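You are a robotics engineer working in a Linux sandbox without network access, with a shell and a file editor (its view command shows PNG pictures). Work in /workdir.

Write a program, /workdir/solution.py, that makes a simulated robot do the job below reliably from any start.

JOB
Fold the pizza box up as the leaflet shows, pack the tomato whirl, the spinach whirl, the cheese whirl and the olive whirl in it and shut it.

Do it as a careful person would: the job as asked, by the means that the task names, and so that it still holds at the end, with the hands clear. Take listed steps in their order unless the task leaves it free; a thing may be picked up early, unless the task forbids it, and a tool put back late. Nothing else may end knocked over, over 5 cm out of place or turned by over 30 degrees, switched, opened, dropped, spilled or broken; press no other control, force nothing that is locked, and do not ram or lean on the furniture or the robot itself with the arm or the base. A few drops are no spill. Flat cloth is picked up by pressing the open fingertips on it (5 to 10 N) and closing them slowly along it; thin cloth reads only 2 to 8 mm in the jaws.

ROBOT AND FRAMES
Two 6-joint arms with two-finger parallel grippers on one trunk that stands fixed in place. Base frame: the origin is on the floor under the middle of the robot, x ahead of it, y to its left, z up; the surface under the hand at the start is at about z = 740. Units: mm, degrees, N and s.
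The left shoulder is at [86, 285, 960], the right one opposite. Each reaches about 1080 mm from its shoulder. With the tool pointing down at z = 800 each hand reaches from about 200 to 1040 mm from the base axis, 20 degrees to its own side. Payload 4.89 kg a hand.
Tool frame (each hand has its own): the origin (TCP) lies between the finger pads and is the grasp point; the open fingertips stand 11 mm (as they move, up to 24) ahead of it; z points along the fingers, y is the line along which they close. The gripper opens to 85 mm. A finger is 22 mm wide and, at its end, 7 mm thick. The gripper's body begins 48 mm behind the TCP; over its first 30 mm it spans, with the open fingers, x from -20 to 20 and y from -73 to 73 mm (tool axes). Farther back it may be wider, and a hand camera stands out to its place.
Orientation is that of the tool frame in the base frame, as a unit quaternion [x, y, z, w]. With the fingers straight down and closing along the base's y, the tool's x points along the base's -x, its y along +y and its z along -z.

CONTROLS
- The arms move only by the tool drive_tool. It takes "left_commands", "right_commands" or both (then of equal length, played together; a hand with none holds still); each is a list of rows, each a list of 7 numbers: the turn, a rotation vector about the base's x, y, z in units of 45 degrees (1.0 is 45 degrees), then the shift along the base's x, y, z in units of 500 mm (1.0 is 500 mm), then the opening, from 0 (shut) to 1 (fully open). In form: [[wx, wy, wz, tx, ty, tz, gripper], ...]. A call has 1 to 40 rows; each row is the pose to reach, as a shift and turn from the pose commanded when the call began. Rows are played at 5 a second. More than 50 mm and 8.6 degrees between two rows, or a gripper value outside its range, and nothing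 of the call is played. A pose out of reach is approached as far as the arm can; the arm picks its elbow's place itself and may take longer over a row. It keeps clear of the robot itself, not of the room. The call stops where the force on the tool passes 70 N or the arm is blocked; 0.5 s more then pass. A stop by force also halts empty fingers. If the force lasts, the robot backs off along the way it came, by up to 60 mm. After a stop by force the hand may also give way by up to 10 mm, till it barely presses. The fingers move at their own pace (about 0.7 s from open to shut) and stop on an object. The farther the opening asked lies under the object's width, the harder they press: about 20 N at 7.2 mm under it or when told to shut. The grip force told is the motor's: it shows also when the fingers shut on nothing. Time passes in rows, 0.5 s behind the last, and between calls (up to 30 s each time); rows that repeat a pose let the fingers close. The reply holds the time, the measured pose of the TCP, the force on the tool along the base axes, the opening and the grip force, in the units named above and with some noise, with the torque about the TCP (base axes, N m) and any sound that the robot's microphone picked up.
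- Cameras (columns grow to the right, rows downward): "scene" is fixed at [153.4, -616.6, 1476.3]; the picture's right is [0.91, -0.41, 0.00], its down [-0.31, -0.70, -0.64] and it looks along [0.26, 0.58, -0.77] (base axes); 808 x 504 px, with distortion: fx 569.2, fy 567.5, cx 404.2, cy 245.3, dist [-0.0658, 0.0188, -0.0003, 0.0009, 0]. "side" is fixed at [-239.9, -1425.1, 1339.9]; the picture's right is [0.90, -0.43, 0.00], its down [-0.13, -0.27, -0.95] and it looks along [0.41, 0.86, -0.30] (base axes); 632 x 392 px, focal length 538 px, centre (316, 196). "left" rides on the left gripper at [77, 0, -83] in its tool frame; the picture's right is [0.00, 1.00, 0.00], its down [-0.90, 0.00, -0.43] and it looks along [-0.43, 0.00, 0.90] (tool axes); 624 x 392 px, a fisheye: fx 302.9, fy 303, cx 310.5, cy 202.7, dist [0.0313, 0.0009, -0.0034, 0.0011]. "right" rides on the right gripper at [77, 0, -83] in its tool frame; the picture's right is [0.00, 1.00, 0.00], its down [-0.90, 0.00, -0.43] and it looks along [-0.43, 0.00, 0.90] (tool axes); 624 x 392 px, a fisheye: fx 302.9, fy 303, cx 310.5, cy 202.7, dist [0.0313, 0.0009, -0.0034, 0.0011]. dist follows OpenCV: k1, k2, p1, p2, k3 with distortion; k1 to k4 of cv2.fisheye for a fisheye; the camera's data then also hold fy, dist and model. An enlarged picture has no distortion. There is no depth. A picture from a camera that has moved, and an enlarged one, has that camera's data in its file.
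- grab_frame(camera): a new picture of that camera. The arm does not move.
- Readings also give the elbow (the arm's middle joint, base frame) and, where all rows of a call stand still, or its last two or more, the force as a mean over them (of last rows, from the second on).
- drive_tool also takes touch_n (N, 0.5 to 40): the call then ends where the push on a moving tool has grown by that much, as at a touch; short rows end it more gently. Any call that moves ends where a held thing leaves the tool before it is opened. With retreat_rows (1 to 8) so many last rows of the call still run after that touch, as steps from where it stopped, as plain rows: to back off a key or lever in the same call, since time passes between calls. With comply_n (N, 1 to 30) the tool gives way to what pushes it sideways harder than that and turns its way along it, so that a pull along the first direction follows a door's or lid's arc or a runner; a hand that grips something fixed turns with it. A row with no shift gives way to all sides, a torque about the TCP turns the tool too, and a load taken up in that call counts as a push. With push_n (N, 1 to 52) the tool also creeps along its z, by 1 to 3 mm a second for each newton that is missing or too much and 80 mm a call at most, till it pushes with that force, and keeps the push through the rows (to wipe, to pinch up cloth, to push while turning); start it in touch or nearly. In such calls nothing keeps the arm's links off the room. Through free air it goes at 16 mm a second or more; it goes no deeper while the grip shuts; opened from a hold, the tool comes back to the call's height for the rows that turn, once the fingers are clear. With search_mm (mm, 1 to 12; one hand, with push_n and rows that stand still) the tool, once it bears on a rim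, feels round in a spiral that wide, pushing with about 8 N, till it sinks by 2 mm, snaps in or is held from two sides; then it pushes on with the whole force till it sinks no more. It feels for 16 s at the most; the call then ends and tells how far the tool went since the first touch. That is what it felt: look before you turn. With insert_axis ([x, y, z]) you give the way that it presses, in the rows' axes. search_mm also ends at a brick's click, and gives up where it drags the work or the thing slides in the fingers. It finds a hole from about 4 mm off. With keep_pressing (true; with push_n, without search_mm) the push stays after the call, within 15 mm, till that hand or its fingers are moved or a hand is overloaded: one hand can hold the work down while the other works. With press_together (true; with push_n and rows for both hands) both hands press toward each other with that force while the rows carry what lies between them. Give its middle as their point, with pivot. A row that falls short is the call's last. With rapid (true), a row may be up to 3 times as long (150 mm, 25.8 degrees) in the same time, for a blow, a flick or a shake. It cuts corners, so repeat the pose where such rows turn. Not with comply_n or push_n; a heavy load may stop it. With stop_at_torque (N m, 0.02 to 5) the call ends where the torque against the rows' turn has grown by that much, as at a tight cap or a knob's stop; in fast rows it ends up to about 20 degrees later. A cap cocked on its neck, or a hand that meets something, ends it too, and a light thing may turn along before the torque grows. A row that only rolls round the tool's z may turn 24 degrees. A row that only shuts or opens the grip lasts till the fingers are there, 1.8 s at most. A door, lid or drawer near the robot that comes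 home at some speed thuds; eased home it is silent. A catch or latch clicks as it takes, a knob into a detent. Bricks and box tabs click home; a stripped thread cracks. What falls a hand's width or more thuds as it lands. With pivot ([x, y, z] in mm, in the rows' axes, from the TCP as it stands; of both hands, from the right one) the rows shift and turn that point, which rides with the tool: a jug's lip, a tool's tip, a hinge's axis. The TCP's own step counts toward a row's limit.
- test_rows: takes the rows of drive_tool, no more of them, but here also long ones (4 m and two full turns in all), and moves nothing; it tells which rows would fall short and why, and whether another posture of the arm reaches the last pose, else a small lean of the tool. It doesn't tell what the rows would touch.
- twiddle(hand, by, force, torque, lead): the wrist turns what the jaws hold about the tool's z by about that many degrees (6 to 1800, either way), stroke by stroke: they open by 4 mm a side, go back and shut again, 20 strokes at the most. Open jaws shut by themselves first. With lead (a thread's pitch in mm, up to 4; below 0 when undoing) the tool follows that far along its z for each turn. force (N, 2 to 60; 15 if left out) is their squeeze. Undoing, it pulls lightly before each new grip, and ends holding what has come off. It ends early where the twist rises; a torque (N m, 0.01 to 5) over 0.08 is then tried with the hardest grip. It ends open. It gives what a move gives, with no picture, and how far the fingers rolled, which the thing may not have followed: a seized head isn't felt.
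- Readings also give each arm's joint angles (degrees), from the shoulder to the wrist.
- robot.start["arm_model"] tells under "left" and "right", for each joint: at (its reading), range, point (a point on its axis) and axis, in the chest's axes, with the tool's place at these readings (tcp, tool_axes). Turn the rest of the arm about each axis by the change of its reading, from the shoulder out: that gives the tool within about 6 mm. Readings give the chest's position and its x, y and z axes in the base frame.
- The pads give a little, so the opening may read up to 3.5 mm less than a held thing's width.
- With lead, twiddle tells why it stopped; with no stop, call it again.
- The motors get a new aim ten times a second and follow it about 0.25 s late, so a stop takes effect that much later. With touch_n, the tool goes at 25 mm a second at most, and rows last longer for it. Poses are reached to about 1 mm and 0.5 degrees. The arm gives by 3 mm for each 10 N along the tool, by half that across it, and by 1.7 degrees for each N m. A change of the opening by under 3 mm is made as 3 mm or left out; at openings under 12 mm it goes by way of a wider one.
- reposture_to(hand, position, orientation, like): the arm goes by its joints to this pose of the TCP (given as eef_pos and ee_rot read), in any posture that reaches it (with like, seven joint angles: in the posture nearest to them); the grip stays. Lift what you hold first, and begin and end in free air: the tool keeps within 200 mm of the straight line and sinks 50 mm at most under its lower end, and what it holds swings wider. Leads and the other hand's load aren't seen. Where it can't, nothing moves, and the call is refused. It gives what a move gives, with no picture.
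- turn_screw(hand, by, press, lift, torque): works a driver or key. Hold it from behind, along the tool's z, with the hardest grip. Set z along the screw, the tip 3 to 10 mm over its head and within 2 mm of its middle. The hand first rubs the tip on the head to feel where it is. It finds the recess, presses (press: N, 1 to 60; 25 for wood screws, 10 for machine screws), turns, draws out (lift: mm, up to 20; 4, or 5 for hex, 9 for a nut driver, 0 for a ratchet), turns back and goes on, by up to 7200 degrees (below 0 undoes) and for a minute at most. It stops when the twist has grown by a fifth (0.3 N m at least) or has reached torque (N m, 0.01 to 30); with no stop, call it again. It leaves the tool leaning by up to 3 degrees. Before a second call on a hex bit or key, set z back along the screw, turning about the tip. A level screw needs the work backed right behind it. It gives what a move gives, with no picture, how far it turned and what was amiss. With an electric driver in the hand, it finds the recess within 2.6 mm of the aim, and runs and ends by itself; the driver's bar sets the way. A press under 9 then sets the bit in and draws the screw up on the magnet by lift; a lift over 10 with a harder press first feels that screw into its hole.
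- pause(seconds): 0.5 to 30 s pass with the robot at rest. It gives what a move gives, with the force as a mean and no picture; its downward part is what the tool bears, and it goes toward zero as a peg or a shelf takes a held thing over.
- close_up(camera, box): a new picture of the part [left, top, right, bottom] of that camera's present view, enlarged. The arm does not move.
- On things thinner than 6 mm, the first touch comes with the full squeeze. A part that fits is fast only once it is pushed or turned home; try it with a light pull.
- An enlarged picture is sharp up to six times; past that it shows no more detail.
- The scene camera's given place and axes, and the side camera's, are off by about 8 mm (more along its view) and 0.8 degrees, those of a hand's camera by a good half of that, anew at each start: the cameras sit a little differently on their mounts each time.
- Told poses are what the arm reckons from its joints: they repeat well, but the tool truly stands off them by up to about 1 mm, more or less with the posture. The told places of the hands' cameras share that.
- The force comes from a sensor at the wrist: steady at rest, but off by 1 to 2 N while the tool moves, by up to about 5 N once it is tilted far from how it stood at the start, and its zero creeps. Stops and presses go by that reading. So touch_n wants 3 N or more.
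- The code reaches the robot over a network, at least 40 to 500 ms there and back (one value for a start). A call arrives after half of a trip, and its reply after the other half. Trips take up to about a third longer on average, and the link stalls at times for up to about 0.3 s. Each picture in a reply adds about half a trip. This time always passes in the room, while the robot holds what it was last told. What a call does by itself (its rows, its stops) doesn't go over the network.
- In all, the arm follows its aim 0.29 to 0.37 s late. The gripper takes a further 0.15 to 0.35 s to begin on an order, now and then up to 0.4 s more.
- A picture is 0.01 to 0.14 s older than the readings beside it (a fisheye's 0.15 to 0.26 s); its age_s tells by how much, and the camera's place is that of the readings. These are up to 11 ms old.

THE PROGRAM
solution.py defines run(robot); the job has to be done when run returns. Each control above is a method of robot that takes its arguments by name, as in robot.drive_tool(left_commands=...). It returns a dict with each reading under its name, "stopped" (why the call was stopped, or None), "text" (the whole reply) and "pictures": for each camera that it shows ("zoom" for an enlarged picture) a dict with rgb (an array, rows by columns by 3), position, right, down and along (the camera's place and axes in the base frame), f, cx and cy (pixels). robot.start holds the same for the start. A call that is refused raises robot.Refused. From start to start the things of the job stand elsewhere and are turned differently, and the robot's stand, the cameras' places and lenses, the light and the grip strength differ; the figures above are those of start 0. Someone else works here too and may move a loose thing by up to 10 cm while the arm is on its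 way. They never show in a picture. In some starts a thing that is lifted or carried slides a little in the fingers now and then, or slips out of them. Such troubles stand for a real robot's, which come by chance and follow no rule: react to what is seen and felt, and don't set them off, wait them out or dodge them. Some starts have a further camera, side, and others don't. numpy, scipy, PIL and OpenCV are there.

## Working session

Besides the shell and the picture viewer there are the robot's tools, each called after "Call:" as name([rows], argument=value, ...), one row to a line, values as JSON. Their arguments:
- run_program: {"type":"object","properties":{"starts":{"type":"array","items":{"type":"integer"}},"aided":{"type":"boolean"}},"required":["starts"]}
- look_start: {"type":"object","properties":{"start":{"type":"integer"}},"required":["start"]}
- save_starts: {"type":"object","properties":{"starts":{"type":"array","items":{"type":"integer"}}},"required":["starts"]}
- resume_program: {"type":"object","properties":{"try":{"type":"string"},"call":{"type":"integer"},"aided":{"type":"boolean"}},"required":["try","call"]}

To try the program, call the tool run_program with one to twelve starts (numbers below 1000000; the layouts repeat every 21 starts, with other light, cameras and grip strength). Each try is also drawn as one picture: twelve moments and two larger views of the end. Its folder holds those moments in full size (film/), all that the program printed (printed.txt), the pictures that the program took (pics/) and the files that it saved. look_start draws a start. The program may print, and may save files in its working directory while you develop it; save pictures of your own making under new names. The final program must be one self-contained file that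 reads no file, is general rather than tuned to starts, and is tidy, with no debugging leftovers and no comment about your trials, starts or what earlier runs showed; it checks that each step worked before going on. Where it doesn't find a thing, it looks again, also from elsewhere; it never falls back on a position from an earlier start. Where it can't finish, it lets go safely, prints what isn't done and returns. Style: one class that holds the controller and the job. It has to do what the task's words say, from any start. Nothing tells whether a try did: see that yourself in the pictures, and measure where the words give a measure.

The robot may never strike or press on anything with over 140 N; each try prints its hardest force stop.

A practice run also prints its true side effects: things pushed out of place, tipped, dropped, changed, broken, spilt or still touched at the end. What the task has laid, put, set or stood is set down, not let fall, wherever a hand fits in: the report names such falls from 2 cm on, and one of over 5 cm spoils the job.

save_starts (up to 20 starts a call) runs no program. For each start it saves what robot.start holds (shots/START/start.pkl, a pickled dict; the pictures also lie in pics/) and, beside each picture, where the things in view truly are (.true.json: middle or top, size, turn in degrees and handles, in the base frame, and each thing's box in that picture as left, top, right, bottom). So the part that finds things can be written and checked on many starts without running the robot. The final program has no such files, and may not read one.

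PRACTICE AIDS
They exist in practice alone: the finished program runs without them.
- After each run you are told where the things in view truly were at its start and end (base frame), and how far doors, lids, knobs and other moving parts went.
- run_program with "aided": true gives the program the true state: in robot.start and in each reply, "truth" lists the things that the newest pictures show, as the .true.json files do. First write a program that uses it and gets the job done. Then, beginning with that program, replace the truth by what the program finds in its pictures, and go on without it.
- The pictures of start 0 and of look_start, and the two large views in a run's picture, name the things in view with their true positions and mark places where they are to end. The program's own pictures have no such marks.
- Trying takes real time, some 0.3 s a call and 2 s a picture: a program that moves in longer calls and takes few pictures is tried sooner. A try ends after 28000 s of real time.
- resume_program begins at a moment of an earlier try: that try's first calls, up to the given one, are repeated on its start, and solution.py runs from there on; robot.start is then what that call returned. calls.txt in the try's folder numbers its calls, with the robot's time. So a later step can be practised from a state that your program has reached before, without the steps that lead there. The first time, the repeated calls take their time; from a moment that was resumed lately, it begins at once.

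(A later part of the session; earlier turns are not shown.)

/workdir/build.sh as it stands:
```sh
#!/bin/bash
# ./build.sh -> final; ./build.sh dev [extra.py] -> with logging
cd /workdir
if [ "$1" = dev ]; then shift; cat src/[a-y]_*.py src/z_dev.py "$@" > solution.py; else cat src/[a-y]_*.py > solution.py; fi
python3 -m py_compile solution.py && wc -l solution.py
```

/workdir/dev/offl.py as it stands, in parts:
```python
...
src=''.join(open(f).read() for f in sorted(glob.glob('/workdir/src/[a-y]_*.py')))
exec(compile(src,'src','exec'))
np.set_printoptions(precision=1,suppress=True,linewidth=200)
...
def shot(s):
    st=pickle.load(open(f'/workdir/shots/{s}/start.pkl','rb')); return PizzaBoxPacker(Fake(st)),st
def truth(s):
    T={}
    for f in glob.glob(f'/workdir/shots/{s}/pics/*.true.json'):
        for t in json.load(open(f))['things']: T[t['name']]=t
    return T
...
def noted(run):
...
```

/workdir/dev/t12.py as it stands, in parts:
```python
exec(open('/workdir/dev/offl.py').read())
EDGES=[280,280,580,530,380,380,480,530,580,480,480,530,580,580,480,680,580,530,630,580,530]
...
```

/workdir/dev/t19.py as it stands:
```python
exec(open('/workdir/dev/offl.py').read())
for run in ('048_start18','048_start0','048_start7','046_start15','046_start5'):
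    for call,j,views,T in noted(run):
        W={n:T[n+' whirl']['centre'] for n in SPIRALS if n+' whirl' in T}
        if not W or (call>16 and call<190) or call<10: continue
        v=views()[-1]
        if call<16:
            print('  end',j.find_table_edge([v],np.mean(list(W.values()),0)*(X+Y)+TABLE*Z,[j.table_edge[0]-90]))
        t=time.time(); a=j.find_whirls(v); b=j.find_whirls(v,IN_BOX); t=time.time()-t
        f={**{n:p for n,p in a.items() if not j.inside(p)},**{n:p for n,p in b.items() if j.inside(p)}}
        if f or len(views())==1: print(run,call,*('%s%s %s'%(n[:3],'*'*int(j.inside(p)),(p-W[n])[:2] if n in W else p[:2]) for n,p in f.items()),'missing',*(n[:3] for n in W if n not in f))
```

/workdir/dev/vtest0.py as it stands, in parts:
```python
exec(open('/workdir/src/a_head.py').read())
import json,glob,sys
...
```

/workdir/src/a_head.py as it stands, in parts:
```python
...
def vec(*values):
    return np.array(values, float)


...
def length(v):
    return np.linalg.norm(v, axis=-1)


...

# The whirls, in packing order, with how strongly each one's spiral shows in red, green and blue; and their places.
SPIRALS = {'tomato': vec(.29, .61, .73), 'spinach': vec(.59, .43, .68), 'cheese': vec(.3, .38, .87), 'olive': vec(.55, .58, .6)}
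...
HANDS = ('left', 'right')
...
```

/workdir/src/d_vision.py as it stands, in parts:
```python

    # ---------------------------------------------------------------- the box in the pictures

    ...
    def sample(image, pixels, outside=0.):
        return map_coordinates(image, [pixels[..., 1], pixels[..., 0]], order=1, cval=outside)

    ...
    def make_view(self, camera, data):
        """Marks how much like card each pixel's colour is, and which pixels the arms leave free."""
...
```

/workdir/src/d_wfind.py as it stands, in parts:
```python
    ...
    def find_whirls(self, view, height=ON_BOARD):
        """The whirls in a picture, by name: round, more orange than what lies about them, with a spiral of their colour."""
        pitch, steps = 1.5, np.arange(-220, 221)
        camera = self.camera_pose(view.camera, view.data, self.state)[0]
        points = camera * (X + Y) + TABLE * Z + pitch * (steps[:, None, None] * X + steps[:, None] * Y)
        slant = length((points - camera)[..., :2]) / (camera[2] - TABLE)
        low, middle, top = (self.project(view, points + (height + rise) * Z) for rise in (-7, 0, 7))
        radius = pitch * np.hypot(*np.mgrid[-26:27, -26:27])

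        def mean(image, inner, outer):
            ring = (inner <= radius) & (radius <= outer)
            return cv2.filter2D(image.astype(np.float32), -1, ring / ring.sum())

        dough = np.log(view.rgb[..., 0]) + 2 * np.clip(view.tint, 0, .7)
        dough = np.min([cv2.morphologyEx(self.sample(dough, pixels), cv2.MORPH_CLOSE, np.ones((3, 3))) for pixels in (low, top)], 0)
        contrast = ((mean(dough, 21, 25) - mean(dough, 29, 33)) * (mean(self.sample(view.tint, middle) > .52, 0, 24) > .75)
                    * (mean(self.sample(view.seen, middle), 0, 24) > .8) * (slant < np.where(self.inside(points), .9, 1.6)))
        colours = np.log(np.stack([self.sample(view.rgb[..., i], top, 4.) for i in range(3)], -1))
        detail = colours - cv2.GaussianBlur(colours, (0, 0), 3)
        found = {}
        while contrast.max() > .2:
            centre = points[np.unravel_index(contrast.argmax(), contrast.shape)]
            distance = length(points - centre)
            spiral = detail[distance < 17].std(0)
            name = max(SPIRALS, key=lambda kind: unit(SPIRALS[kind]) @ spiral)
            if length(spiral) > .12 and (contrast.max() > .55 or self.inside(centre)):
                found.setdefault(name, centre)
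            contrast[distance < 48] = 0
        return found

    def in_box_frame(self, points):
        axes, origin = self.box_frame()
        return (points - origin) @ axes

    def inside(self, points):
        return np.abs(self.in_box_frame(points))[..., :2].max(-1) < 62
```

```bash
cd /workdir && python3 - <<'E'
p='src/d_wfind.py'; s=open(p).read()
old=s[s.index("        colours = np.log(np.stack"):s.index("    def in_box_frame")]
new='''        colours = np.stack([self.sample(view.rgb[..., i], top, 4.) for i in range(3)], -1)
        found = {}
        while contrast.max() > .2:
            centre = points[np.unravel_index(contrast.argmax(), contrast.shape)]
            distance = length(points - centre)
            hue = -np.diff(np.log(colours[distance < 16].mean(0)))
            name = min(HUES, key=lambda kind: length(HUES[kind] - hue))
            if length(HUES[name] - hue) < .11 and (contrast.max() > .55 or self.inside(centre)):
                found.setdefault(name, centre)
            contrast[distance < 48] = 0
        return found

'''
s=s.replace(old,new).replace("with a spiral of their colour","and of their filling's hue")
open(p,'w').write(s)
p='src/a_head.py'; s=open(p).read()
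old=s[s.index("# The whirls, in packing order"):s.index("SPOTS =")]
s=s.replace(old,"""# The whirls, in packing order, with the hue of each (the logarithms of red over green and of green over blue).
HUES = {'tomato': vec(.43, .49), 'spinach': vec(.19, .56), 'cheese': vec(.25, .71), 'olive': vec(.27, .45)}
""")
open(p,'w').write(s)
E
sed -i 's/SPIRALS/HUES/g' src/*.py dev/t19.py dev/t2[12].py dev/t12.py
cat > dev/t20.py <<'E'
src0=open('/workdir/dev/offl.py').read().replace("exec(compile(src,","src=src.replace('''            if length(HUES[name] - hue) <''','''            L=np.log(colours); detail=L-cv2.GaussianBlur(L,(0,0),3); LOG.append((centre,name,contrast.max(),length(HUES[name]-hue),*hue,np.median(length(detail[distance<17])),np.median(self.sample(view.tint,middle)[distance<24]),slant[distance<1].max()))\\n            if length(HUES[name] - hue) <''');LOG=[]\nexec(compile(src,")
exec(src0)
def rep(j,v,W,tag):
    LOG.clear(); j.find_whirls(v)
    for c,name,*f in LOG:
        d={n:length((c-p)[:2]) for n,p in W.items()}; n=min(d,key=d.get)
        print('T' if d[n]<15 and n==name else 'W' if d[n]<15 else 'F',name[:3],int(j.inside(c)),*('%.2f'%x for x in f),tag)
for run in ('048_start18','048_start0','048_start7','046_start15','046_start5'):
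    for call,j,views,T in noted(run):
        W={n:T[n+' whirl']['centre'] for n in HUES if n+' whirl' in T}
        if not W or (call>16 and call<190) or call>245: continue
        for v in views(): rep(j,v,W,f'{run}#{call}')
for s in sorted(map(int,os.listdir('/workdir/shots'))):
    j,st=shot(s); T=truth(s); j.state.update(x=-1000)
    W={n:T[n+' whirl']['centre'] for n in HUES if n+' whirl' in T}
    if len(W)<4: continue
    for cam in HANDS: rep(j,j.make_view(cam,st['pictures'][cam]),W,f's{s}{cam}')
E
python3 dev/t20.py > /tmp/t20.txt; cut -c1 /tmp/t20.txt | sort | uniq -c; echo kind name in contrast huedist h1 h2 detail tint slant; grep '^W' /tmp/t20.txt; grep '^F' /tmp/t20.txt | awk '$5<.16' | sort -k4,4nr | head -40; echo; grep '^T' /tmp/t20.txt | sort -k5,5nr | head -8; echo; grep '^T' /tmp/t20.txt | sort -k4,4n | head -12
```

```text
    105 F
    268 T
      1 W
kind name in contrast huedist h1 h2 detail tint slant
W oli 0 0.45 0.14 0.15 0.38 0.29 0.74 0.74 s68left
F che 0 1.57 0.06 0.26 0.65 0.15 0.86 0.31 048_start18#3
F oli 0 1.44 0.13 0.21 0.33 0.07 0.58 1.15 046_start5#232
F oli 0 1.37 0.14 0.22 0.32 0.01 0.54 0.82 048_start0#3
F oli 0 1.36 0.07 0.24 0.39 0.05 0.63 1.15 046_start15#215
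F oli 0 1.23 0.07 0.23 0.38 0.04 0.61 0.72 046_start5#3
F oli 0 0.69 0.09 0.22 0.37 0.03 0.58 1.28 046_start5#221
F oli 0 0.53 0.06 0.24 0.40 0.03 0.64 1.16 048_start7#6
F oli 0 0.53 0.14 0.21 0.32 0.02 0.55 1.42 046_start15#224
F oli 0 0.53 0.14 0.22 0.32 0.02 0.55 1.42 046_start15#202
F oli 0 0.52 0.13 0.22 0.33 0.02 0.55 1.42 046_start15#235
F oli 0 0.52 0.14 0.21 0.33 0.02 0.55 1.42 046_start15#213
F oli 0 0.51 0.04 0.30 0.47 0.20 0.77 0.85 s126right
F oli 0 0.51 0.13 0.22 0.33 0.01 0.55 1.00 s105left
F oli 0 0.49 0.11 0.21 0.35 0.01 0.57 1.12 s1right
F oli 0 0.48 0.10 0.23 0.36 0.01 0.58 0.95 s1right
F oli 0 0.46 0.13 0.22 0.33 0.02 0.55 1.21 046_start15#224
F oli 0 0.45 0.03 0.28 0.48 0.26 0.77 1.02 s136right
F oli 0 0.45 0.13 0.22 0.33 0.02 0.54 1.21 046_start15#202
F oli 0 0.45 0.13 0.22 0.33 0.02 0.55 1.21 046_start15#235
F oli 0 0.45 0.14 0.22 0.32 0.02 0.55 1.21 046_start15#213
F oli 0 0.44 0.10 0.22 0.37 0.04 0.59 1.05 046_start5#232
F oli 0 0.43 0.08 0.23 0.38 0.01 0.59 0.92 s126right
F che 0 0.42 0.08 0.27 0.63 0.10 0.78 0.84 s16left
F oli 0 0.41 0.10 0.23 0.36 0.02 0.57 1.02 s4right
F oli 0 0.40 0.14 0.21 0.33 0.05 0.57 0.92 046_start5#210
F oli 0 0.39 0.03 0.28 0.47 0.19 0.78 1.18 s15right
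F oli 0 0.39 0.10 0.23 0.36 0.02 0.59 0.96 s4right
F che 0 0.38 0.10 0.28 0.62 0.09 0.79 0.93 s6right
F oli 0 0.38 0.06 0.25 0.39 0.04 0.65 1.16 046_start15#215
F oli 0 0.38 0.09 0.23 0.37 0.02 0.60 0.98 s109right
F oli 0 0.37 0.06 0.25 0.39 0.03 0.64 1.45 046_start15#204
F oli 0 0.37 0.14 0.22 0.32 0.02 0.53 0.86 s114right
F oli 0 0.36 0.10 0.22 0.36 0.01 0.58 1.16 s11right
F oli 0 0.35 0.10 0.23 0.35 0.01 0.59 0.56 s126right
F oli 0 0.35 0.11 0.22 0.36 0.01 0.57 0.95 s1right
F oli 0 0.35 0.14 0.22 0.32 0.02 0.54 1.04 046_start15#235
F oli 0 0.34 0.10 0.22 0.36 0.04 0.57 1.16 048_start7#6
F oli 0 0.34 0.14 0.21 0.32 0.02 0.53 1.04 046_start15#202
F oli 0 0.34 0.14 0.21 0.32 0.03 0.53 1.04 046_start15#213
F oli 0 0.34 0.14 0.22 0.32 0.02 0.59 1.13 046_start15#6

T oli 0 1.23 0.10 0.23 0.36 0.55 0.68 1.02 048_start0#9
T tom 1 0.74 0.09 0.39 0.41 0.38 0.85 0.58 046_start5#219
T che 0 1.08 0.08 0.26 0.79 0.17 1.00 0.84 048_start18#9
T tom 0 1.06 0.08 0.49 0.55 0.48 0.97 0.36 046_start15#11
T tom 1 0.71 0.08 0.39 0.42 0.38 0.85 0.57 046_start5#208
T che 0 0.91 0.07 0.29 0.77 0.09 1.03 1.14 046_start15#6
T che 0 1.15 0.07 0.27 0.77 0.17 1.05 0.39 046_start15#215
T che 1 0.66 0.07 0.28 0.77 0.17 1.05 0.49 046_start15#235

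T spi 0 0.27 0.04 0.23 0.55 0.19 0.71 0.92 s89right
T che 0 0.35 0.03 0.25 0.69 0.11 0.90 0.83 s143left
T tom 0 0.41 0.06 0.39 0.54 0.14 0.87 1.01 s14left
T tom 0 0.42 0.03 0.43 0.52 0.20 0.89 0.92 s114left
T oli 0 0.45 0.01 0.27 0.46 0.28 0.75 0.81 s20left
T spi 1 0.50 0.01 0.19 0.57 0.35 0.78 0.47 046_start15#238
T spi 1 0.53 0.04 0.18 0.60 0.47 0.78 0.39 046_start15#224
T spi 1 0.54 0.04 0.18 0.60 0.48 0.78 0.39 046_start15#213
T tom 0 0.55 0.01 0.42 0.49 0.15 0.86 1.20 s111right
T oli 0 0.56 0.05 0.29 0.50 0.36 0.82 0.89 s15left
T spi 1 0.56 0.04 0.18 0.60 0.46 0.79 0.63 046_start15#238
T spi 1 0.56 0.04 0.18 0.60 0.48 0.79 0.39 046_start15#235
```

```bash
cd /workdir && python3 - <<'E'
p='src/d_wfind.py'; s=open(p).read()
s=s.replace('''        found = {}
''','''        logs = np.log(colours)
        richness = logs[..., 0] - logs[..., 2] + length(logs - cv2.GaussianBlur(logs, (0, 0), 3))
        found = {}
''')
s=s.replace("if length(HUES[name] - hue) < .11 and (contrast.max() > .55 or self.inside(centre)):","if np.median(richness[distance < 16]) > .85 and (contrast.max() > .55 or self.inside(centre)):")
open(p,'w').write(s)
p='dev/t20.py'; s=open(p).read()
s=s.replace("if length(HUES[name] - hue) <","if np.median(richness").replace("np.median(length(detail[distance<17]))","np.median(richness[distance<16])")
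open(p,'w').write(s)
E
python3 dev/t20.py > /tmp/t20.txt;  grep '^F' /tmp/t20.txt | awk '$4>.45' | sort -k8,8nr | head -12; echo; grep '^T' /tmp/t20.txt | sort -k8,8n | head -6; python3 dev/t19.py | cut -c1-200 | head -60
```

```text
F che 0 1.57 0.06 0.26 0.65 1.05 0.86 0.31 048_start18#3
F oli 0 0.51 0.04 0.30 0.47 0.97 0.77 0.85 s126right
F oli 0 1.36 0.07 0.24 0.39 0.68 0.63 1.15 046_start15#215
F oli 0 0.53 0.06 0.24 0.40 0.67 0.64 1.16 048_start7#6
F oli 0 1.23 0.07 0.23 0.38 0.66 0.61 0.72 046_start5#3
F oli 0 1.44 0.13 0.21 0.33 0.64 0.58 1.15 046_start5#232
F oli 0 0.69 0.09 0.22 0.37 0.62 0.58 1.28 046_start5#221
F oli 0 0.48 0.10 0.23 0.36 0.60 0.58 0.95 s1right
F oli 0 0.49 0.11 0.21 0.35 0.58 0.57 1.12 s1right
F oli 0 0.46 0.13 0.22 0.33 0.57 0.55 1.21 046_start15#224
F oli 0 0.51 0.13 0.22 0.33 0.56 0.55 1.00 s105left
F oli 0 0.52 0.13 0.22 0.33 0.56 0.55 1.42 046_start15#235

T oli 0 0.67 0.00 0.27 0.45 0.84 0.76 1.15 s109right
T oli 0 0.86 0.01 0.27 0.44 0.86 0.75 1.20 s4right
T spi 0 0.88 0.01 0.19 0.55 0.87 0.75 0.79 s4left
T spi 0 0.87 0.02 0.20 0.54 0.90 0.77 0.83 s126right
T oli 0 0.80 0.01 0.26 0.44 0.91 0.75 1.08 s2right
T oli 0 0.85 0.02 0.27 0.43 0.91 0.74 1.06 s12left
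  end (np.float64(-90.0), np.float64(-567.5))
048_start18 11 che [ 0.  -0.1] oli [-1.  -0.6] tom [-1.5 -0.6] missing spi
  end (np.float64(-90.0), np.float64(-569.0))
048_start0 11 che [-0.3 -1.1] oli [ 0.7 -0.6] tom [-0.8 -0.1] missing spi
  end (np.float64(-90.0), np.float64(-566.0))
048_start0 13 che [-1.6  0.8] oli [-0.6 -0.2] tom [-3.6  0.3] missing spi
  end (np.float64(-90.0), np.float64(-569.0))
048_start0 15 che [-0.9 -0.4] oli [1.6 0.1] tom [ 0.1 -0.9] spi [ 1.1 -0.4] missing
  end (np.float64(-135.0), np.float64(-714.3049596240635))
048_start7 11 che [-1.3 -1.1] oli [-0.8 -1.1] spi [-1.8 -2.6] missing tom
  end None
048_start7 13 che [-2.4 -1.4] oli [-1.9 -1.4] missing tom spi
  end (np.float64(-135.0), np.float64(-717.3049596240635))
048_start7 15 che [-1.   0.3] oli [-0.5  0.3] spi [-1.5 -1.2] tom [-2.   0.3] missing
  end (np.float64(-90.0), np.float64(-567.5))
046_start15 11 che [ 1.2 -0.7] tom [-0.3 -1.7] spi [ 0.7 -0.7] oli [-0.8 -1.2] missing
  end None
046_start15 193 tom [ 0.4 -0.5] che [ 0.4 -1. ] spi [ 1.4 -1. ] oli [-0.1  0. ] missing
046_start15 202 oli [-1.1 -0.1] tom* [ 1.9 -3.6] missing spi che
046_start15 204 spi [ 0.7 -0.3] oli [-0.8 -0.8] missing tom che
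046_start15 213 oli [-1. -0.] tom* [ 2.  -3.5] spi* [ 0.5 -2.5] missing che
046_start15 215 che [ 0.2 -1.3] oli [-0.3 -1.8] missing tom spi
046_start15 224 oli [-1.4 -0.5] che* [ 1.1 -2.5] tom* [ 3.1 -4. ] spi* [ 0.1 -1.5] missing
046_start15 226 oli [-1.  -1.7] missing tom spi che
046_start15 235 che* [ 0.9 -3.1] tom* [ 2.9 -4.6] oli* [ 0.9 -2.1] spi* [ 1.4 -2.1] missing
046_start15 238 che* [0.5 2.1] tom* [2.5 0.6] oli* [0.5 3.1] spi* [2.5 3.1] missing
  end (np.float64(-90.0), np.float64(-566.25))
046_start5 11 che [ 1.5 -0.8] tom [0.5 0.2] spi [-0.5 -0.3] oli [ 0.5 -1.8] missing
  end None
046_start5 199 tom [0.4 0.4] che [-0.1 -0.6] spi [-0.6 -0.1] missing oli
046_start5 208 spi [ 2.4 -0.4] tom* [ 2.9 -3.9] missing che oli
046_start5 210 che [ 1.1 -0.1] spi [0.6 0.4] oli [ 0.1 -1.1] missing tom
046_start5 219 spi* [ 1.1 -1.1] tom* [ 3.1 -3.6] missing che oli
046_start5 221 che [ 0.1 -1.2] oli [-0.9 -0.7] missing tom spi
046_start5 230 che* [ 1.5 -2.1] tom* [ 2.  -3.1] spi* [-0.  -2.1] missing oli
046_start5 232 oli [ 1.1 -1. ] missing tom spi che
046_start5 241 oli* [ 0.6 -2.5] che* [ 2.1 -1. ] spi* [ 0.6 -2.5] tom* [ 2.6 -3.5] missing
046_start5 244 che* [0.9 1.3] tom* [-0.1  0.3] oli* [0.9 1.3] spi* [0.9 1.3] missing
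```

```bash
cd /workdir && sed -i 's/distance < 16\]) > .85/distance < 16]) > .77/' src/d_wfind.py && ./build.sh dev && cp -r src snap/src_050
```

```text
1262 solution.py
```

Call:
run_program(starts=[0,7,18,4], aided=true)

```text
start 0: the program ran to its end; ended at 491 s after 237 calls; force stops 0; side effects: none; picture: runs/051_start0/film.png
truly, at the start (base frame, mm): pizza box middle [422.0, -52.0, 741.0], turned 170.0 degrees; tomato whirl middle [551.0, 178.0, 761.0], turned -112.0 degrees; pizza box inside top [422.0, -54.0, 743.0], turned 170.0 degrees; spinach whirl middle [583.0, 257.0, 761.0], turned -42.0 degrees; cheese whirl middle [468.0, 212.0, 761.0], turned 28.0 degrees; olive whirl middle [500.0, 291.0, 761.0], turned 98.0 degrees; cooling board middle [525.0, 234.0, 745.0], turned -112.0 degrees; box leaflet middle [753.0, 12.0, 873.0], turned -91.0 degrees; pizza box left side middle [526.0, -71.0, 741.0], turned to 0.0 degrees (shut 90.0, open 0.0); pizza box left front ear middle [546.0, 39.0, 741.0], turned to -0.0 degrees (shut 90.0, open 0.0); pizza box left back ear middle [506.0, -180.0, 741.0], turned to 0.0 degrees (shut 90.0, open 0.0); pizza box front wall middle [442.0, 57.0, 741.0], turned to -0.0 degrees (shut 90.0, open 0.0); pizza box wall top middle [447.0, 84.0, 741.0], turned to -0.0 degrees (shut 90.0, open 0.0); pizza box inner wall middle [452.0, 110.0, 741.0], turned to 0.0 degrees (shut 90.0, open 0.0); pizza box back wall middle [402.0, -161.0, 741.0], turned to -0.0 degrees (shut 90.0, open 0.0); pizza box right side middle [318.0, -33.0, 741.0], turned to 0.0 degrees (shut 90.0, open 0.0)
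truly, at the end (base frame, mm): pizza box middle [409.0, -87.0, 741.0], turned 173.0 degrees; tomato whirl middle [551.0, 178.0, 761.0], turned -112.0 degrees; pizza box inside top [408.0, -89.0, 743.0], turned 173.0 degrees; spinach whirl middle [583.0, 257.0, 761.0], turned -42.0 degrees; cheese whirl middle [468.0, 212.0, 761.0], turned 28.0 degrees; olive whirl middle [500.0, 291.0, 761.0], turned 98.0 degrees; pizza box lid flap middle [372.0, -384.0, 831.0], turned to 0.2 degrees (shut 90.0, open 0.0); pizza box lid middle [383.0, -292.0, 791.0], turned to 3.2 degrees (shut 90.0, open 0.0); pizza box left lid wing middle [478.0, -307.0, 792.0], turned to -0.4 degrees (shut 90.0, open 0.0); pizza box right lid wing middle [288.0, -283.0, 792.0], turned to 0.2 degrees (shut 90.0, open 0.0); pizza box left back ear middle [454.0, -172.0, 766.0], turned to 100.1 degrees (shut 90.0, open 0.0); pizza box back wall middle [395.0, -195.0, 750.0], turned to 20.3 degrees (shut 90.0, open 0.0); cooling board middle [525.0, 234.0, 745.0], turned -112.0 degrees; pizza box right back ear middle [344.0, -162.0, 766.0], turned to 92.9 degrees (shut 90.0, open 0.0); pizza box left side middle [490.0, -97.0, 766.0], turned to 89.2 degrees (shut 90.0, open 0.0); pizza box right side middle [327.0, -77.0, 766.0], turned to 89.2 degrees (shut 90.0, open 0.0)
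truly, parts that move: pizza box left side turns from 90 (shut) to 0 (open) degrees: 0 at the start, 0 to 146.6 on the way, 89.2 at the end; pizza box left front ear turns from 90 (shut) to 0 (open) degrees: -0 at the start, -27.9 to 147.3 on the way, 89.6 at the end; pizza box left back ear turns from 90 (shut) to 0 (open) degrees: 0 at the start, -27.9 to 171.1 on the way, 100.1 at the end; pizza box front wall turns from 90 (shut) to 0 (open) degrees: -0 at the start, -0.1 to 90.6 on the way, 89.4 at the end; pizza box wall top turns from 90 (shut) to 0 (open) degrees: -0 at the start, -0 to 89.4 on the way, 89.4 at the end; pizza box inner wall turns from 90 (shut) to 0 (open) degrees: 0 at the start, -0.1 to 110.1 on the way, 89.8 at the end; pizza box back wall turns from 90 (shut) to 0 (open) degrees: -0 at the start, -2 to 72.4 on the way, 20.3 at the end; pizza box right side turns from 90 (shut) to 0 (open) degrees: 0 at the start, 0 to 148.4 on the way, 89.2 at the end
ack wall #198 flank=far lean=0 swing=0 t408
 fit#201 0.95 [403.6 -87.8  -1.5] err [ 0.8 -0.2 -0.3] fw=89/89 wt=91/89 iw=90/90 fs=89/89 ffe=84/? fbe=92/100 ns=89/89 nfe=83/? nbe=90/93 t413
  #202 l [0.1 0.  0.9] [-0.   0.2  1.6] ffe=90 [ 0.8 -0.2 -0.3]
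  #203 l [-0.3  0.4  0.7] [-0.7  0.2  1.3] nfe=90 [ 0.8 -0.2 -0.3]
  #204 l [-1.3  1.2  0.9] [-1.8  0.8 51.3]  [ 0.8 -0.2 -0.3]
 fit#206 0.95 [403.5 -87.5  -1.6] err [ 0.7  0.1 -0.4] fw=89/89 wt=91/89 iw=90/90 fs=87/89 ffe=84/? fbe=92/100 ns=89/89 nfe=83/90 nbe=90/93 t419
  #208 r [-0.5  0.1 -0.2] [-1.1  0.5  2.5]  [ 0.9  0.1 -0.5]
  #209 r [ 0.1 -0.1  1.1] [11.4 -2.3 -0.1] fw=89 [ 0.3  0.3 -0.2]
  #210 r [-4.3  0.5 -0.8] [ 0.7 -0.2  0. ] ffe=90 nfe=90 [-1.3  0.3  0.5]
back wall: the right hand does not feel what it should
 fit#214 0.95 [405.3 -87.5  -2.5] err [ 0.5  0.3 -0.4] fw=89/89 wt=91/89 iw=90/90 fs=86/89 ffe=84/90 fbe=92/100 ns=90/89 nfe=83/90 nbe=90/93 t437
STEP back wall #214 flank=far lean=0 swing=0 t437
  #216 r [ 0.  -0.6 -0.2] [-2.   0.1  5.7]  [ 0.6  0.4 -0.5]
  #217 r [ 0.6 -0.9  0.1] [10.5 -2.6  0.5] fw=89 [ 0.3  0.3 -0.4]
  #218 r [-1.9 -0.3  2.7] [ 6.3 -2.3  5.8] bw=69 lid=20 fw=6 [-0.7  0.4  1. ]
  #219 r [-0.1 -0.9  0.3] [ 0.2 -0.7 -0.1] fw=89 wt=89 bw=16 lid=2 nfe=90 [-0.9  0.1  0.8]
 fit#222 0.96 [406.5 -87.9  -3.6] err [ 0.3 -0.3 -0.3] fw=89/? wt=91/89 iw=90/90 bw=17/16 lid=0/2 fs=86/89 ffe=84/? fbe=92/100 ns=90/89 nfe=83/? nbe=90/93 t455
STEP back wall #222 flank=far lean=0 swing=0 t455
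  #224 r [-0.  -1.4  0.3] [10.4 -3.6  1.3]  [ 0.1 -0.1 -0. ]
  #225 r [-1.9 -0.6  1.5] [ 7.1 -1.8  4.2] bw=72 lid=18 fw=3 [-1.5  0.8  1.7]
  #226 r [ 1.  -0.4  0.6] [ 0.5 -0.7 -0.6] fw=89 wt=89 bw=19 lid=4 nfe=90 [-1.7  0.7  1.5]
 fit#229 0.96 [408.  -88.4  -5.3] err [ 0.   0.2 -0. ] fw=88/89 wt=91/89 iw=90/90 bw=21/19 lid=0/4 fs=85/89 ffe=84/? fbe=92/100 ns=91/89 nfe=83/? nbe=90/93 t470
STEP back wall #229 flank=far lean=0 swing=0 t470
  #231 r [-0.1 -1.3  0.5] [10.4 -2.2  1.3]  [-0.4  0.2  0.1]
  #232 r [-1.8 -0.2  1.6] [ 8.8 -2.1  2.9] bw=71 lid=20 fw=3 [-1.9  0.6  1.8]
  #233 r [ 0.3 -0.3 -0. ] [-0.1 -0.4 -0.1] fw=89 wt=89 bw=20 lid=4 nfe=90 [-2.2  0.6  1.7]
 fit#236 0.96 [409.8 -88.8  -7.2] err [-0.4  0.2 -0.2] fw=88/89 wt=91/89 iw=90/90 bw=22/20 lid=0/4 fs=84/89 ffe=84/? fbe=92/100 ns=91/89 nfe=83/? nbe=90/93 t485
back wall: it does not stay as it should
Not done: back wall, lid laid back, far wing, near wing, flap, lid, tomato whirl, spinach whirl, cheese whirl, olive whirl, wings in, lid shut.

start 7: the program ran to its end; ended at 639 s after 264 calls; force stops 0; side effects: none; picture: runs/051_start7/film.png
truly, at the start (base frame, mm): pizza box middle [703.0, -394.0, 741.0], turned 155.0 degrees; tomato whirl middle [935.0, -159.0, 761.0], turned -77.0 degrees; pizza box inside top [702.0, -396.0, 743.0], turned 155.0 degrees; spinach whirl middle [915.0, -75.0, 761.0], turned -7.0 degrees; cheese whirl middle [847.0, -180.0, 761.0], turned 63.0 degrees; olive whirl middle [827.0, -96.0, 761.0], turned 133.0 degrees; pizza box right back ear middle [560.0, -449.0, 741.0], turned to 0.0 degrees (shut 90.0, open 0.0); pizza box right side middle [607.0, -349.0, 741.0], turned to 0.0 degrees (shut 90.0, open 0.0); pizza box right lid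 wing middle [522.0, -552.0, 741.0], turned to 0.0 degrees (shut 90.0, open 0.0); pizza box back wall middle [655.0, -495.0, 741.0], turned to -0.0 degrees (shut 90.0, open 0.0); pizza box lid middle [610.0, -590.0, 741.0], turned to 0.0 degrees (shut 90.0, open 0.0); pizza box right front ear middle [655.0, -248.0, 741.0], turned to -0.0 degrees (shut 90.0, open 0.0); pizza box left back ear middle [751.0, -539.0, 741.0], turned to 0.0 degrees (shut 90.0, open 0.0); pizza box lid flap middle [567.0, -681.0, 741.0], turned to 0.0 degrees (shut 90.0, open 0.0); pizza box front wall middle [750.0, -294.0, 741.0], turned to -0.0 degrees (shut 90.0, open 0.0); pizza box left lid wing middle [695.0, -634.0, 741.0], turned to 0.0 degrees (shut 90.0, open 0.0)
truly, at the end (base frame, mm): pizza box middle [570.0, -301.0, 741.0], turned 140.0 degrees; tomato whirl middle [935.0, -159.0, 761.0], turned -77.0 degrees; pizza box inside top [569.0, -302.0, 743.0], turned 140.0 degrees; spinach whirl middle [915.0, -75.0, 761.0], turned -7.0 degrees; cheese whirl middle [847.0, -180.0, 761.0], turned 63.0 degrees; olive whirl middle [827.0, -96.0, 761.0], turned 133.0 degrees; pizza box right lid wing middle [364.0, -399.0, 796.0], turned to 0.3 degrees (shut 90.0, open 0.0); pizza box right back ear middle [430.0, -325.0, 764.0], turned to -15.3 degrees (shut 90.0, open 0.0); pizza box lid middle [439.0, -458.0, 794.0], turned to 4.8 degrees (shut 90.0, open 0.0); pizza box lid flap middle [380.0, -527.0, 838.0], turned to 0.1 degrees (shut 90.0, open 0.0); pizza box right side middle [505.0, -246.0, 765.0], turned to 81.4 degrees (shut 90.0, open 0.0); pizza box back wall middle [500.0, -385.0, 750.0], turned to 21.0 degrees (shut 90.0, open 0.0); pizza box left back ear middle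 [563.0, -398.0, 767.0], turned to 98.0 degrees (shut 90.0, open 0.0); pizza box left lid wing middle [510.0, -522.0, 796.0], turned to -0.1 degrees (shut 90.0, open 0.0); pizza box inner wall middle [630.0, -230.0, 793.0], turned to 59.5 degrees (shut 90.0, open 0.0); pizza box right front ear middle [583.0, -199.0, 770.0], turned to 84.0 degrees (shut 90.0, open 0.0)
truly, parts that move: pizza box right back ear turns from 90 (shut) to 0 (open) degrees: 0 at the start, -32.1 to 0 on the way, -15.3 at the end; pizza box right side turns from 90 (shut) to 0 (open) degrees: 0 at the start, 0 to 147.7 on the way, 81.4 at the end; pizza box right lid wing turns from 90 (shut) to 0 (open) degrees: 0 at the start, 0 to 0.4 on the way, 0.3 at the end; pizza box back wall turns from 90 (shut) to 0 (open) degrees: -0 at the start, -0.3 to 76.5 on the way, 21 at the end; pizza box lid turns from 90 (shut) to 0 (open) degrees: 0 at the start, -0.7 to 21.8 on the way, 4.8 at the end; pizza box right front ear turns from 90 (shut) to 0 (open) degrees: -0 at the start, -32.1 to 143.6 on the way, 84 at the end; pizza box left back ear turns from 90 (shut) to 0 (open) degrees: 0 at the start, -27.9 to 167.1 on the way, 98 at the end; pizza box lid flap turns from 90 (shut) to 0 (open) degrees: 0 at the start, 0 to 0.3 on the way, 0.1 at the end
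k=far lean=0 swing=0 t542
 fit#228 0.92 [ 564.1 -297.7  -32.7] err [-0.3 -0.7 -0.1] fw=90/89 wt=92/70 iw=90/104 fs=89/88 ffe=85/? fbe=98/98 ns=89/88 nfe=85/? nbe=91/-14 t547
  #229 l [ 0.1  0.3 -0. ] [ 0.4 -0.8  0.1] nfe=90 [-0.3 -0.7 -0.1]
  #230 l [ 0.   0.2 -0.6] [ 0.6 -0.7  0.1]  [-0.3 -0.7 -0.1]
  #231 l [-1.9  0.3 -0.2] [-3.6 -0.7 50.7]  [-0.3 -0.7 -0.1]
 fit#233 0.91 [ 564.  -297.9  -32.7] err [-0.4 -0.9 -0.1] fw=90/89 wt=92/70 iw=90/104 fs=89/88 ffe=85/? fbe=98/98 ns=89/88 nfe=85/90 nbe=91/-14 t555
  #235 r [-1.6 -0.3 -0.5] [-1.1 -0.3  3.8]  [-0.7 -0.8 -0.1]
  #236 r [-0.4 -1.4  0.9] [12.4 -2.6  0.4]  [-1.6 -0.5  0.3]
  #237 r [-4.2  0.9 -1.3] [-1.2 -0.1 -0.1] fw=52 ffe=84 [-3.4  0.3  1.2]
back wall: the right hand does not feel what it should
 fit#241 0.81 [ 566.  -298.8  -33.8] err [-1.4 -0.6  0.1] fw=90/52 wt=92/? iw=90/62 fs=89/86 ffe=85/84 fbe=98/98 ns=89/87 nfe=85/85 nbe=91/-14 t576
STEP back wall #241 flank=far lean=0 swing=0 t576
  #243 r [-0.5 -0.7 -0.3] [-1.5  0.8  5.5]  [-1.3 -0.5  0.2]
  #244 r [ 0.3 -0.5 -0. ] [10.6  0.2  1.8]  [-1.6 -0.2  0.2]
  #245 r [-1.1 -0.7  0.6] [11.6 -1.6  1.6] bw=76 lid=12 fw=4 ns=82 nbe=-17 [-2.6  0.9  1.8]
  #246 r [ 0.6 -0.6 -0.2] [-0.6  0.1 -1.2] fw=52 bw=20 lid=5 ffe=84 nfe=84 [-3.   1.2  2.2]
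 fit#249 0.77 [ 568.2 -300.3  -36.1] err [-0.8 -0.3 -0.1] fw=90/? wt=92/? iw=90/60 bw=23/20 lid=0/5 fs=88/86 ffe=85/? fbe=98/98 ns=83/82 nfe=85/? nbe=91/-15 t596
STEP back wall #249 flank=far lean=0 swing=0 t596
  #251 r [ 0.1 -1.4  0.1] [10.5 -1.   0.5]  [-0.8 -0.3 -0.1]
  #252 r [-1.5 -0.6 -0.4] [ 8.9 -0.6  0.5] bw=73 lid=18 fw=2 [-1.8  1.6  1.9]
  #253 r [-0.1 -0.9 -0.5] [-1.1  0.3 -0.4] fw=52 bw=22 lid=6 ffe=84 nfe=84 [-2.   1.7  2. ]
 fit#256 0.78 [ 569.5 -302.7  -38.4] err [-0.6 -0.8 -0.4] fw=90/? wt=92/? iw=90/60 bw=26/22 lid=0/6 fs=87/86 ffe=85/84 fbe=98/98 ns=82/81 nfe=85/84 nbe=91/-15 t614
STEP back wall #256 flank=far lean=0 swing=0 t614
  #258 r [ 0. -1. -0.] [ 9.7 -0.1  0.4]  [-0.9 -1.  -0.1]
  #259 r [-1.4 -0.2  0.8] [ 7.6 -1.2  3.1] bw=69 lid=22 fw=4 [-2.1  0.7  1.6]
  #260 r [ 0.8 -0.7 -0.5] [-0.7  0.2 -0.4] fw=51 bw=21 lid=5 ffe=84 nfe=84 [-2.3  0.7  1.7]
 fit#263 0.79 [ 570.9 -304.7  -40.4] err [-0.8 -1.4 -0.3] fw=90/? wt=92/? iw=90/60 bw=25/21 lid=0/5 fs=86/86 ffe=85/84 fbe=97/98 ns=81/81 nfe=85/84 nbe=91/-15 t631
back wall: it does not stay as it should
Not done: back wall, lid laid back, far wing, near wing, flap, lid, tomato whirl, spinach whirl, cheese whirl, olive whirl, wings in, lid shut.

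start 18: the program ran to its end; ended at 520 s after 238 calls; force stops 1, the hardest at 70 N; side effects: none; picture: runs/051_start18/film.png
truly, at the start (base frame, mm): pizza box middle [809.0, 62.0, 741.0], turned 166.0 degrees; tomato whirl middle [979.0, 296.0, 761.0], turned -96.0 degrees; pizza box inside top [809.0, 60.0, 743.0], turned 166.0 degrees; spinach whirl middle [988.0, 382.0, 761.0], turned -26.0 degrees; cheese whirl middle [889.0, 306.0, 761.0], turned 44.0 degrees; olive whirl middle [899.0, 392.0, 761.0], turned 114.0 degrees; pizza box right back ear middle [681.0, -21.0, 741.0], turned to 0.0 degrees (shut 90.0, open 0.0); pizza box right lid wing middle [665.0, -129.0, 741.0], turned to 0.0 degrees (shut 90.0, open 0.0); pizza box right side middle [707.0, 86.0, 741.0], turned to 0.0 degrees (shut 90.0, open 0.0); pizza box back wall middle [784.0, -46.0, 741.0], turned to -0.0 degrees (shut 90.0, open 0.0); pizza box lid middle [759.0, -149.0, 741.0], turned to 0.0 degrees (shut 90.0, open 0.0); pizza box lid flap middle [735.0, -247.0, 741.0], turned to 0.0 degrees (shut 90.0, open 0.0); pizza box right front ear middle [733.0, 196.0, 741.0], turned to -0.0 degrees (shut 90.0, open 0.0); pizza box left lid wing middle [851.0, -174.0, 741.0], turned to 0.0 degrees (shut 90.0, open 0.0); pizza box left back ear middle [886.0, -70.0, 741.0], turned to 0.0 degrees (shut 90.0, open 0.0); pizza box front wall middle [835.0, 169.0, 741.0], turned to -0.0 degrees (shut 90.0, open 0.0)
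truly, at the end (base frame, mm): pizza box middle [718.0, 56.0, 741.0], turned -179.0 degrees; tomato whirl middle [979.0, 296.0, 761.0], turned -96.0 degrees; pizza box inside top [718.0, 54.0, 743.0], turned -179.0 degrees; spinach whirl middle [988.0, 382.0, 761.0], turned -26.0 degrees; cheese whirl middle [889.0, 306.0, 761.0], turned 44.0 degrees; olive whirl middle [899.0, 392.0, 761.0], turned 114.0 degrees; pizza box right lid wing middle [625.0, -153.0, 796.0], turned to 1.9 degrees (shut 90.0, open 0.0); pizza box lid flap middle [721.0, -240.0, 839.0], turned to 0.1 degrees (shut 90.0, open 0.0); pizza box right front ear middle [663.0, 141.0, 767.0], turned to 85.4 degrees (shut 90.0, open 0.0); pizza box inner wall middle [717.0, 148.0, 791.0], turned to 63.4 degrees (shut 90.0, open 0.0); pizza box lid middle [720.0, -149.0, 794.0], turned to 5.8 degrees (shut 90.0, open 0.0); pizza box front wall middle [716.0, 157.0, 760.0], turned to 51.3 degrees (shut 90.0, open 0.0); pizza box right side middle [635.0, 55.0, 766.0], turned to 86.5 degrees (shut 90.0, open 0.0)
truly, parts that move: pizza box right back ear turns from 90 (shut) to 0 (open) degrees: 0 at the start, -28.7 to 163.9 on the way, 95.4 at the end; pizza box right lid wing turns from 90 (shut) to 0 (open) degrees: 0 at the start, -4.7 to 3.4 on the way, 1.9 at the end; pizza box right side turns from 90 (shut) to 0 (open) degrees: 0 at the start, 0 to 147 on the way, 86.5 at the end; pizza box back wall turns from 90 (shut) to 0 (open) degrees: -0 at the start, -0.3 to 79.4 on the way, 20.2 at the end; pizza box lid turns from 90 (shut) to 0 (open) degrees: 0 at the start, -0.4 to 9.3 on the way, 5.8 at the end; pizza box lid flap turns from 90 (shut) to 0 (open) degrees: 0 at the start,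 0 to 0.2 on the way, 0.1 at the end; pizza box right front ear turns from 90 (shut) to 0 (open) degrees: -0 at the start, -28.7 to 146.7 on the way, 85.4 at the end; pizza box left lid wing turns from 90 (shut) to 0 (open) degrees: 0 at the start, 0 to 0.2 on the way, 0.1 at the end
  0.4  0.1] fw=89/90 wt=91/70 iw=90/108 fs=87/? ffe=85/90 fbe=94/95 ns=89/88 nfe=83/90 nbe=91/95 t442
STEP back wall #200 flank=near lean=0 swing=0 t442
 fit#203 0.96 [724.4  54.9  -5.9] err [-0.6  0.5  0.1] fw=89/90 wt=91/70 iw=90/108 fs=89/88 ffe=85/? fbe=93/95 ns=90/88 nfe=83/? nbe=92/95 t446
  #204 l [ 0.5 -0.1 -2.4] [-0.1 -0.4  1.3] nfe=90 [-0.6  0.5  0.1]
  #205 l [ 0.   0.2 -2.7] [ 0.  -0.4  1.2] ffe=90 [-0.6  0.5  0.1]
  #206 l [-1.4  1.  -0.2] [-5.7 -1.1 56.1]  [-0.6  0.5  0.1]
 fit#208 0.95 [724.7  54.8  -5.9] err [-0.3  0.4  0.1] fw=89/90 wt=92/70 iw=90/108 fs=90/88 ffe=85/? fbe=93/95 ns=90/88 nfe=83/90 nbe=92/95 t453
  #210 r [-0.1 -0.1 -0.4] [-2.1  0.7  6.6]  [-0.3  0.5  0.1]
  #211 r [ 1.1 -0.2 -0.4] [-11.1   0.1  -0.5] fw=90 [-0.1  0.2 -0.4]
  #212 r [2.  0.3 1.3] [-11.   -0.7   1. ] iw=64 bw=79 lid=9 fs=86 nw=3 [ 0.2  0.2 -1.9]
  #213 r [-0.5 -0.1 -0.8] [-1.   0.5 -1. ] fw=52 bw=22 lid=7 ffe=85 nfe=86 [ 0.5  0.4 -2. ]
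 fit#216 0.81 [724.2  55.8  -3.9] err [-0.1  1.5  0. ] fw=89/? wt=92/? iw=90/64 bw=27/22 lid=0/7 fs=89/86 ffe=85/? fbe=93/95 ns=88/86 nfe=82/86 nbe=92/95 nw=0/-5 t471
STEP back wall #216 flank=near lean=0 swing=0 t471
  #218 r [ 1.1 -0.4 -0.7] [-12.2  -0.9  -0.4]  [-0.2  1.2 -0.2]
  #219 r [4.6 0.6 0.2] [-0.3 -0.2 -1.1] fw=52 ffe=85 [ 1.6  1.6 -1.7]
back wall: the right hand does not feel what it should
 fit#223 0.86 [722.7  55.3  -2.3] err [0.1 0.9 0.2] fw=89/? wt=92/? iw=90/64 bw=26/22 lid=0/6 fs=87/86 ffe=85/85 fbe=93/95 ns=88/86 nfe=82/86 nbe=92/95 t486
STEP back wall #223 flank=near lean=0 swing=0 t486
  #225 r [ 0.8 -0.7 -0.6] [-12.   -2.3   0.1]  [ 0.1  0.9 -0.5]
  #226 r [4.6 0.5 0.8] [-0.5 -0.1 -0.8] fw=52 ffe=85 [ 1.5  0.9 -1.4]
back wall: the right hand does not feel what it should
 fit#230 0.86 [720.7  54.8  -0.8] err [-0.6  0.4  0.2] fw=89/? wt=92/? iw=90/64 bw=26/21 lid=0/6 fs=86/86 ffe=85/85 fbe=92/95 ns=88/86 nfe=82/86 nbe=92/95 t500
STEP back wall #230 flank=near lean=0 swing=0 t500
  #232 r [ 1.1 -0.5 -0.1] [-10.5  -1.1   0.1]  [-0.5  0.2 -0.3]
  #233 r [ 5.1 -0.   0.7] [-0.3  0.2 -0.5] fw=52 ffe=85 [ 0.9  0.6 -1.5]
back wall: the right hand does not feel what it should
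 fit#237 0.87 [719.   54.7   0.7] err [-0.7  0.6 -0.1] fw=89/? wt=92/? iw=90/64 bw=25/20 lid=0/6 fs=86/86 ffe=85/85 fbe=92/95 ns=88/86 nfe=82/86 nbe=92/95 t514
back wall: it does not stay as it should
Not done: back wall, lid laid back, far wing, near wing, flap, lid, tomato whirl, spinach whirl, cheese whirl, olive whirl, wings in, lid shut.

start 4: the program ran to its end; ended at 554 s after 258 calls; force stops 0; side effects: none; picture: runs/051_start4/film.png
truly, at the start (base frame, mm): pizza box middle [592.0, -2.0, 741.0], turned -164.0 degrees; tomato whirl middle [687.0, 440.0, 761.0], turned 69.0 degrees; pizza box inside top [592.0, -4.0, 743.0], turned -164.0 degrees; spinach whirl middle [657.0, 360.0, 761.0], turned 139.0 degrees; cheese whirl middle [772.0, 408.0, 761.0], turned -151.0 degrees; olive whirl middle [741.0, 328.0, 761.0], turned -81.0 degrees; pizza box right side middle [490.0, -31.0, 741.0], turned to 0.0 degrees (shut 90.0, open 0.0); pizza box front wall middle [562.0, 104.0, 741.0], turned to -0.0 degrees (shut 90.0, open 0.0); pizza box back wall middle [622.0, -109.0, 741.0], turned to -0.0 degrees (shut 90.0, open 0.0); pizza box right front ear middle [460.0, 78.0, 741.0], turned to -0.0 degrees (shut 90.0, open 0.0); pizza box wall top middle [555.0, 131.0, 741.0], turned to -0.0 degrees (shut 90.0, open 0.0); pizza box left side middle [694.0, 26.0, 741.0], turned to 0.0 degrees (shut 90.0, open 0.0); pizza box right back ear middle [520.0, -137.0, 741.0], turned to 0.0 degrees (shut 90.0, open 0.0); pizza box inner wall middle [548.0, 157.0, 741.0], turned to 0.0 degrees (shut 90.0, open 0.0); pizza box left front ear middle [664.0, 134.0, 741.0], turned to -0.0 degrees (shut 90.0, open 0.0); pizza box left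 back ear middle [723.0, -80.0, 741.0], turned to 0.0 degrees (shut 90.0, open 0.0)
truly, at the end (base frame, mm): pizza box middle [495.0, 17.0, 741.0], turned -173.0 degrees; tomato whirl middle [687.0, 440.0, 761.0], turned 69.0 degrees; pizza box inside top [495.0, 16.0, 743.0], turned -173.0 degrees; spinach whirl middle [657.0, 360.0, 761.0], turned 139.0 degrees; cheese whirl middle [772.0, 408.0, 761.0], turned -151.0 degrees; olive whirl middle [741.0, 328.0, 761.0], turned -81.0 degrees; pizza box lid flap middle [534.0, -278.0, 835.0], turned to 0.1 degrees (shut 90.0, open 0.0); pizza box right lid wing middle [427.0, -202.0, 794.0], turned to -0.6 degrees (shut 90.0, open 0.0); pizza box lid middle [522.0, -187.0, 793.0], turned to 3.4 degrees (shut 90.0, open 0.0); pizza box wall top middle [480.0, 133.0, 782.0], turned to 48.7 degrees (shut 90.0, open 0.0); pizza box inner wall middle [483.0, 110.0, 793.0], turned to 61.4 degrees (shut 90.0, open 0.0); pizza box left lid wing middle [617.0, -177.0, 794.0], turned to 0.1 degrees (shut 90.0, open 0.0); pizza box right back ear middle [418.0, -103.0, 764.0], turned to -14.6 degrees (shut 90.0, open 0.0); pizza box front wall middle [482.0, 118.0, 760.0], turned to 50.9 degrees (shut 90.0, open 0.0); pizza box right front ear middle [428.0, 97.0, 769.0], turned to 82.1 degrees (shut 90.0, open 0.0); pizza box left front ear middle [538.0, 110.0, 767.0], turned to 84.1 degrees (shut 90.0, open 0.0)
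truly, parts that move: pizza box right side turns from 90 (shut) to 0 (open) degrees: 0 at the start, 0 to 147.5 on the way, 81.7 at the end; pizza box front wall turns from 90 (shut) to 0 (open) degrees: -0 at the start, -0 to 90.7 on the way, 50.9 at the end; pizza box back wall turns from 90 (shut) to 0 (open) degrees: -0 at the start, -0.2 to 75.4 on the way, 21.1 at the end; pizza box right front ear turns from 90 (shut) to 0 (open) degrees: -0 at the start, -31.1 to 140.2 on the way, 82.1 at the end; pizza box wall top turns from 90 (shut) to 0 (open) degrees: -0 at the start, -0 to 87.5 on the way, 48.7 at the end; pizza box left side turns from 90 (shut) to 0 (open) degrees: 0 at the start, 0 to 146.6 on the way, 86.1 at the end; pizza box right back ear turns from 90 (shut) to 0 (open) degrees: 0 at the start, -31.1 to 0.3 on the way, -14.6 at the end; pizza box inner wall turns from 90 (shut) to 0 (open) degrees: 0 at the start, 0 to 109.1 on the way, 61.4 at the end
91/70 iw=90/108 fs=88/88 ffe=83/? fbe=89/89 ns=89/88 nfe=85/90 nbe=91/-14 t478
  #230 r [-0.5 -0.3 -0.1] [-0.3 -0.6  6.8]  [-0.5  0.2  0. ]
  #231 r [ 0.9 -0.1 -0. ] [-9.1 -1.3  1.9] fw=90 [-0.4  0.1 -0. ]
  #232 r [2.5 0.1 1.3] [-9.3 -2.   3.8] iw=62 bw=75 lid=14 fs=86 ns=82 nbe=-16 nw=4 [-0.3  0.4 -1.2]
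  #233 r [-0.   0.1 -0.2] [ 0.3 -0.4 -0.5] fw=51 bw=19 lid=4 ffe=84 nfe=82 [ 0.4  0.9 -1.5]
 fit#236 0.70 [498.7  17.6   3.3] err [-3.2  0.7  0.6] fw=89/? wt=91/? iw=90/61 bw=21/19 lid=0/4 fs=85/86 ffe=83/84 fbe=89/89 ns=86/82 nfe=85/? nbe=91/-15 t497
 fit#236 0.70 [498.7  17.6   3.3] err [-3.2  0.7  0.6] fw=89/? wt=91/? iw=90/61 bw=21/19 lid=0/4 fs=85/86 ffe=83/84 fbe=89/89 ns=86/82 nfe=85/? nbe=91/-15 t497
 fit#236 0.60 [496.3  18.1   2.7] err [-5.6  1.3 -0.1] fw=89/? wt=91/? iw=90/61 bw=23/19 lid=0/4 fs=86/86 ffe=83/84 fbe=89/89 ns=89/82 nfe=84/? nbe=91/-15 t497
 fit#236 0.71 [497.4  17.2   3.6] err [-4.5  0.4  0.9] fw=89/? wt=91/? iw=90/61 bw=21/19 lid=0/4 fs=85/86 ffe=83/84 fbe=89/89 ns=88/82 nfe=85/? nbe=91/-15 t497
STEP back wall #236 flank=near lean=0 swing=0 t497
  #238 r [ 1.9 -0.3  0. ] [-8.7 -1.4  0.1]  [-4.2  0.1  0.8]
  #239 r [3.  0.2 0.8] [-4.9 -1.7  1.9] bw=72 lid=18 [-2.6  0.7 -1. ]
  #240 r [-0.6 -0.7 -1. ] [ 0.3 -0.5 -0.6] fw=51 bw=20 lid=4 ffe=84 nfe=82 [-2.6  0.4 -0.5]
 fit#243 0.75 [496.5  17.    5.2] err [-3.3  0.4  0.8] fw=89/? wt=91/? iw=90/61 bw=22/20 lid=0/4 fs=84/86 ffe=83/84 fbe=89/89 ns=87/82 nfe=84/82 nbe=91/-15 t520
STEP back wall #243 flank=near lean=0 swing=0 t520
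  #245 r [ 1.3 -0.2 -0.3] [-7.5 -0.9  0.1]  [-3.5  0.4  0.6]
  #246 r [ 3.1 -0.1  1.3] [-6.5 -1.7  4.1] bw=72 lid=19 nw=2 [-2.   0.7 -0.6]
  #247 r [-0.  -0.4 -0.3] [ 0.2 -0.6 -0.4] fw=51 bw=23 lid=4 ffe=84 nfe=82 [-1.5  0.8 -0.8]
 fit#250 0.73 [497.6  17.1   6.1] err [-0.4  0.8  0.2] fw=89/? wt=91/? iw=90/61 bw=25/23 lid=0/4 fs=85/86 ffe=83/84 fbe=89/89 ns=83/82 nfe=85/82 nbe=91/-15 t535
STEP back wall #250 flank=near lean=0 swing=0 t535
  #252 r [ 1.1 -0.6 -0.2] [-8.  -0.6  0.2]  [-0.5  0.8 -0. ]
  #253 r [3.8 0.3 0.3] [ 0.4 -0.7 -0.3] fw=51 nfe=82 [ 1.   1.1 -1.2]
back wall: the right hand does not feel what it should
 fit#257 0.73 [496.1  16.1   7.5] err [-0.7  0.2  0.3] fw=89/? wt=91/? iw=90/61 bw=23/21 lid=0/4 fs=86/86 ffe=83/84 fbe=88/89 ns=82/82 nfe=85/82 nbe=91/-15 t549
back wall: it does not stay as it should
Not done: back wall, lid laid back, far wing, near wing, flap, lid, tomato whirl, spinach whirl, cheese whirl, olive whirl, wings in, lid shut.
```

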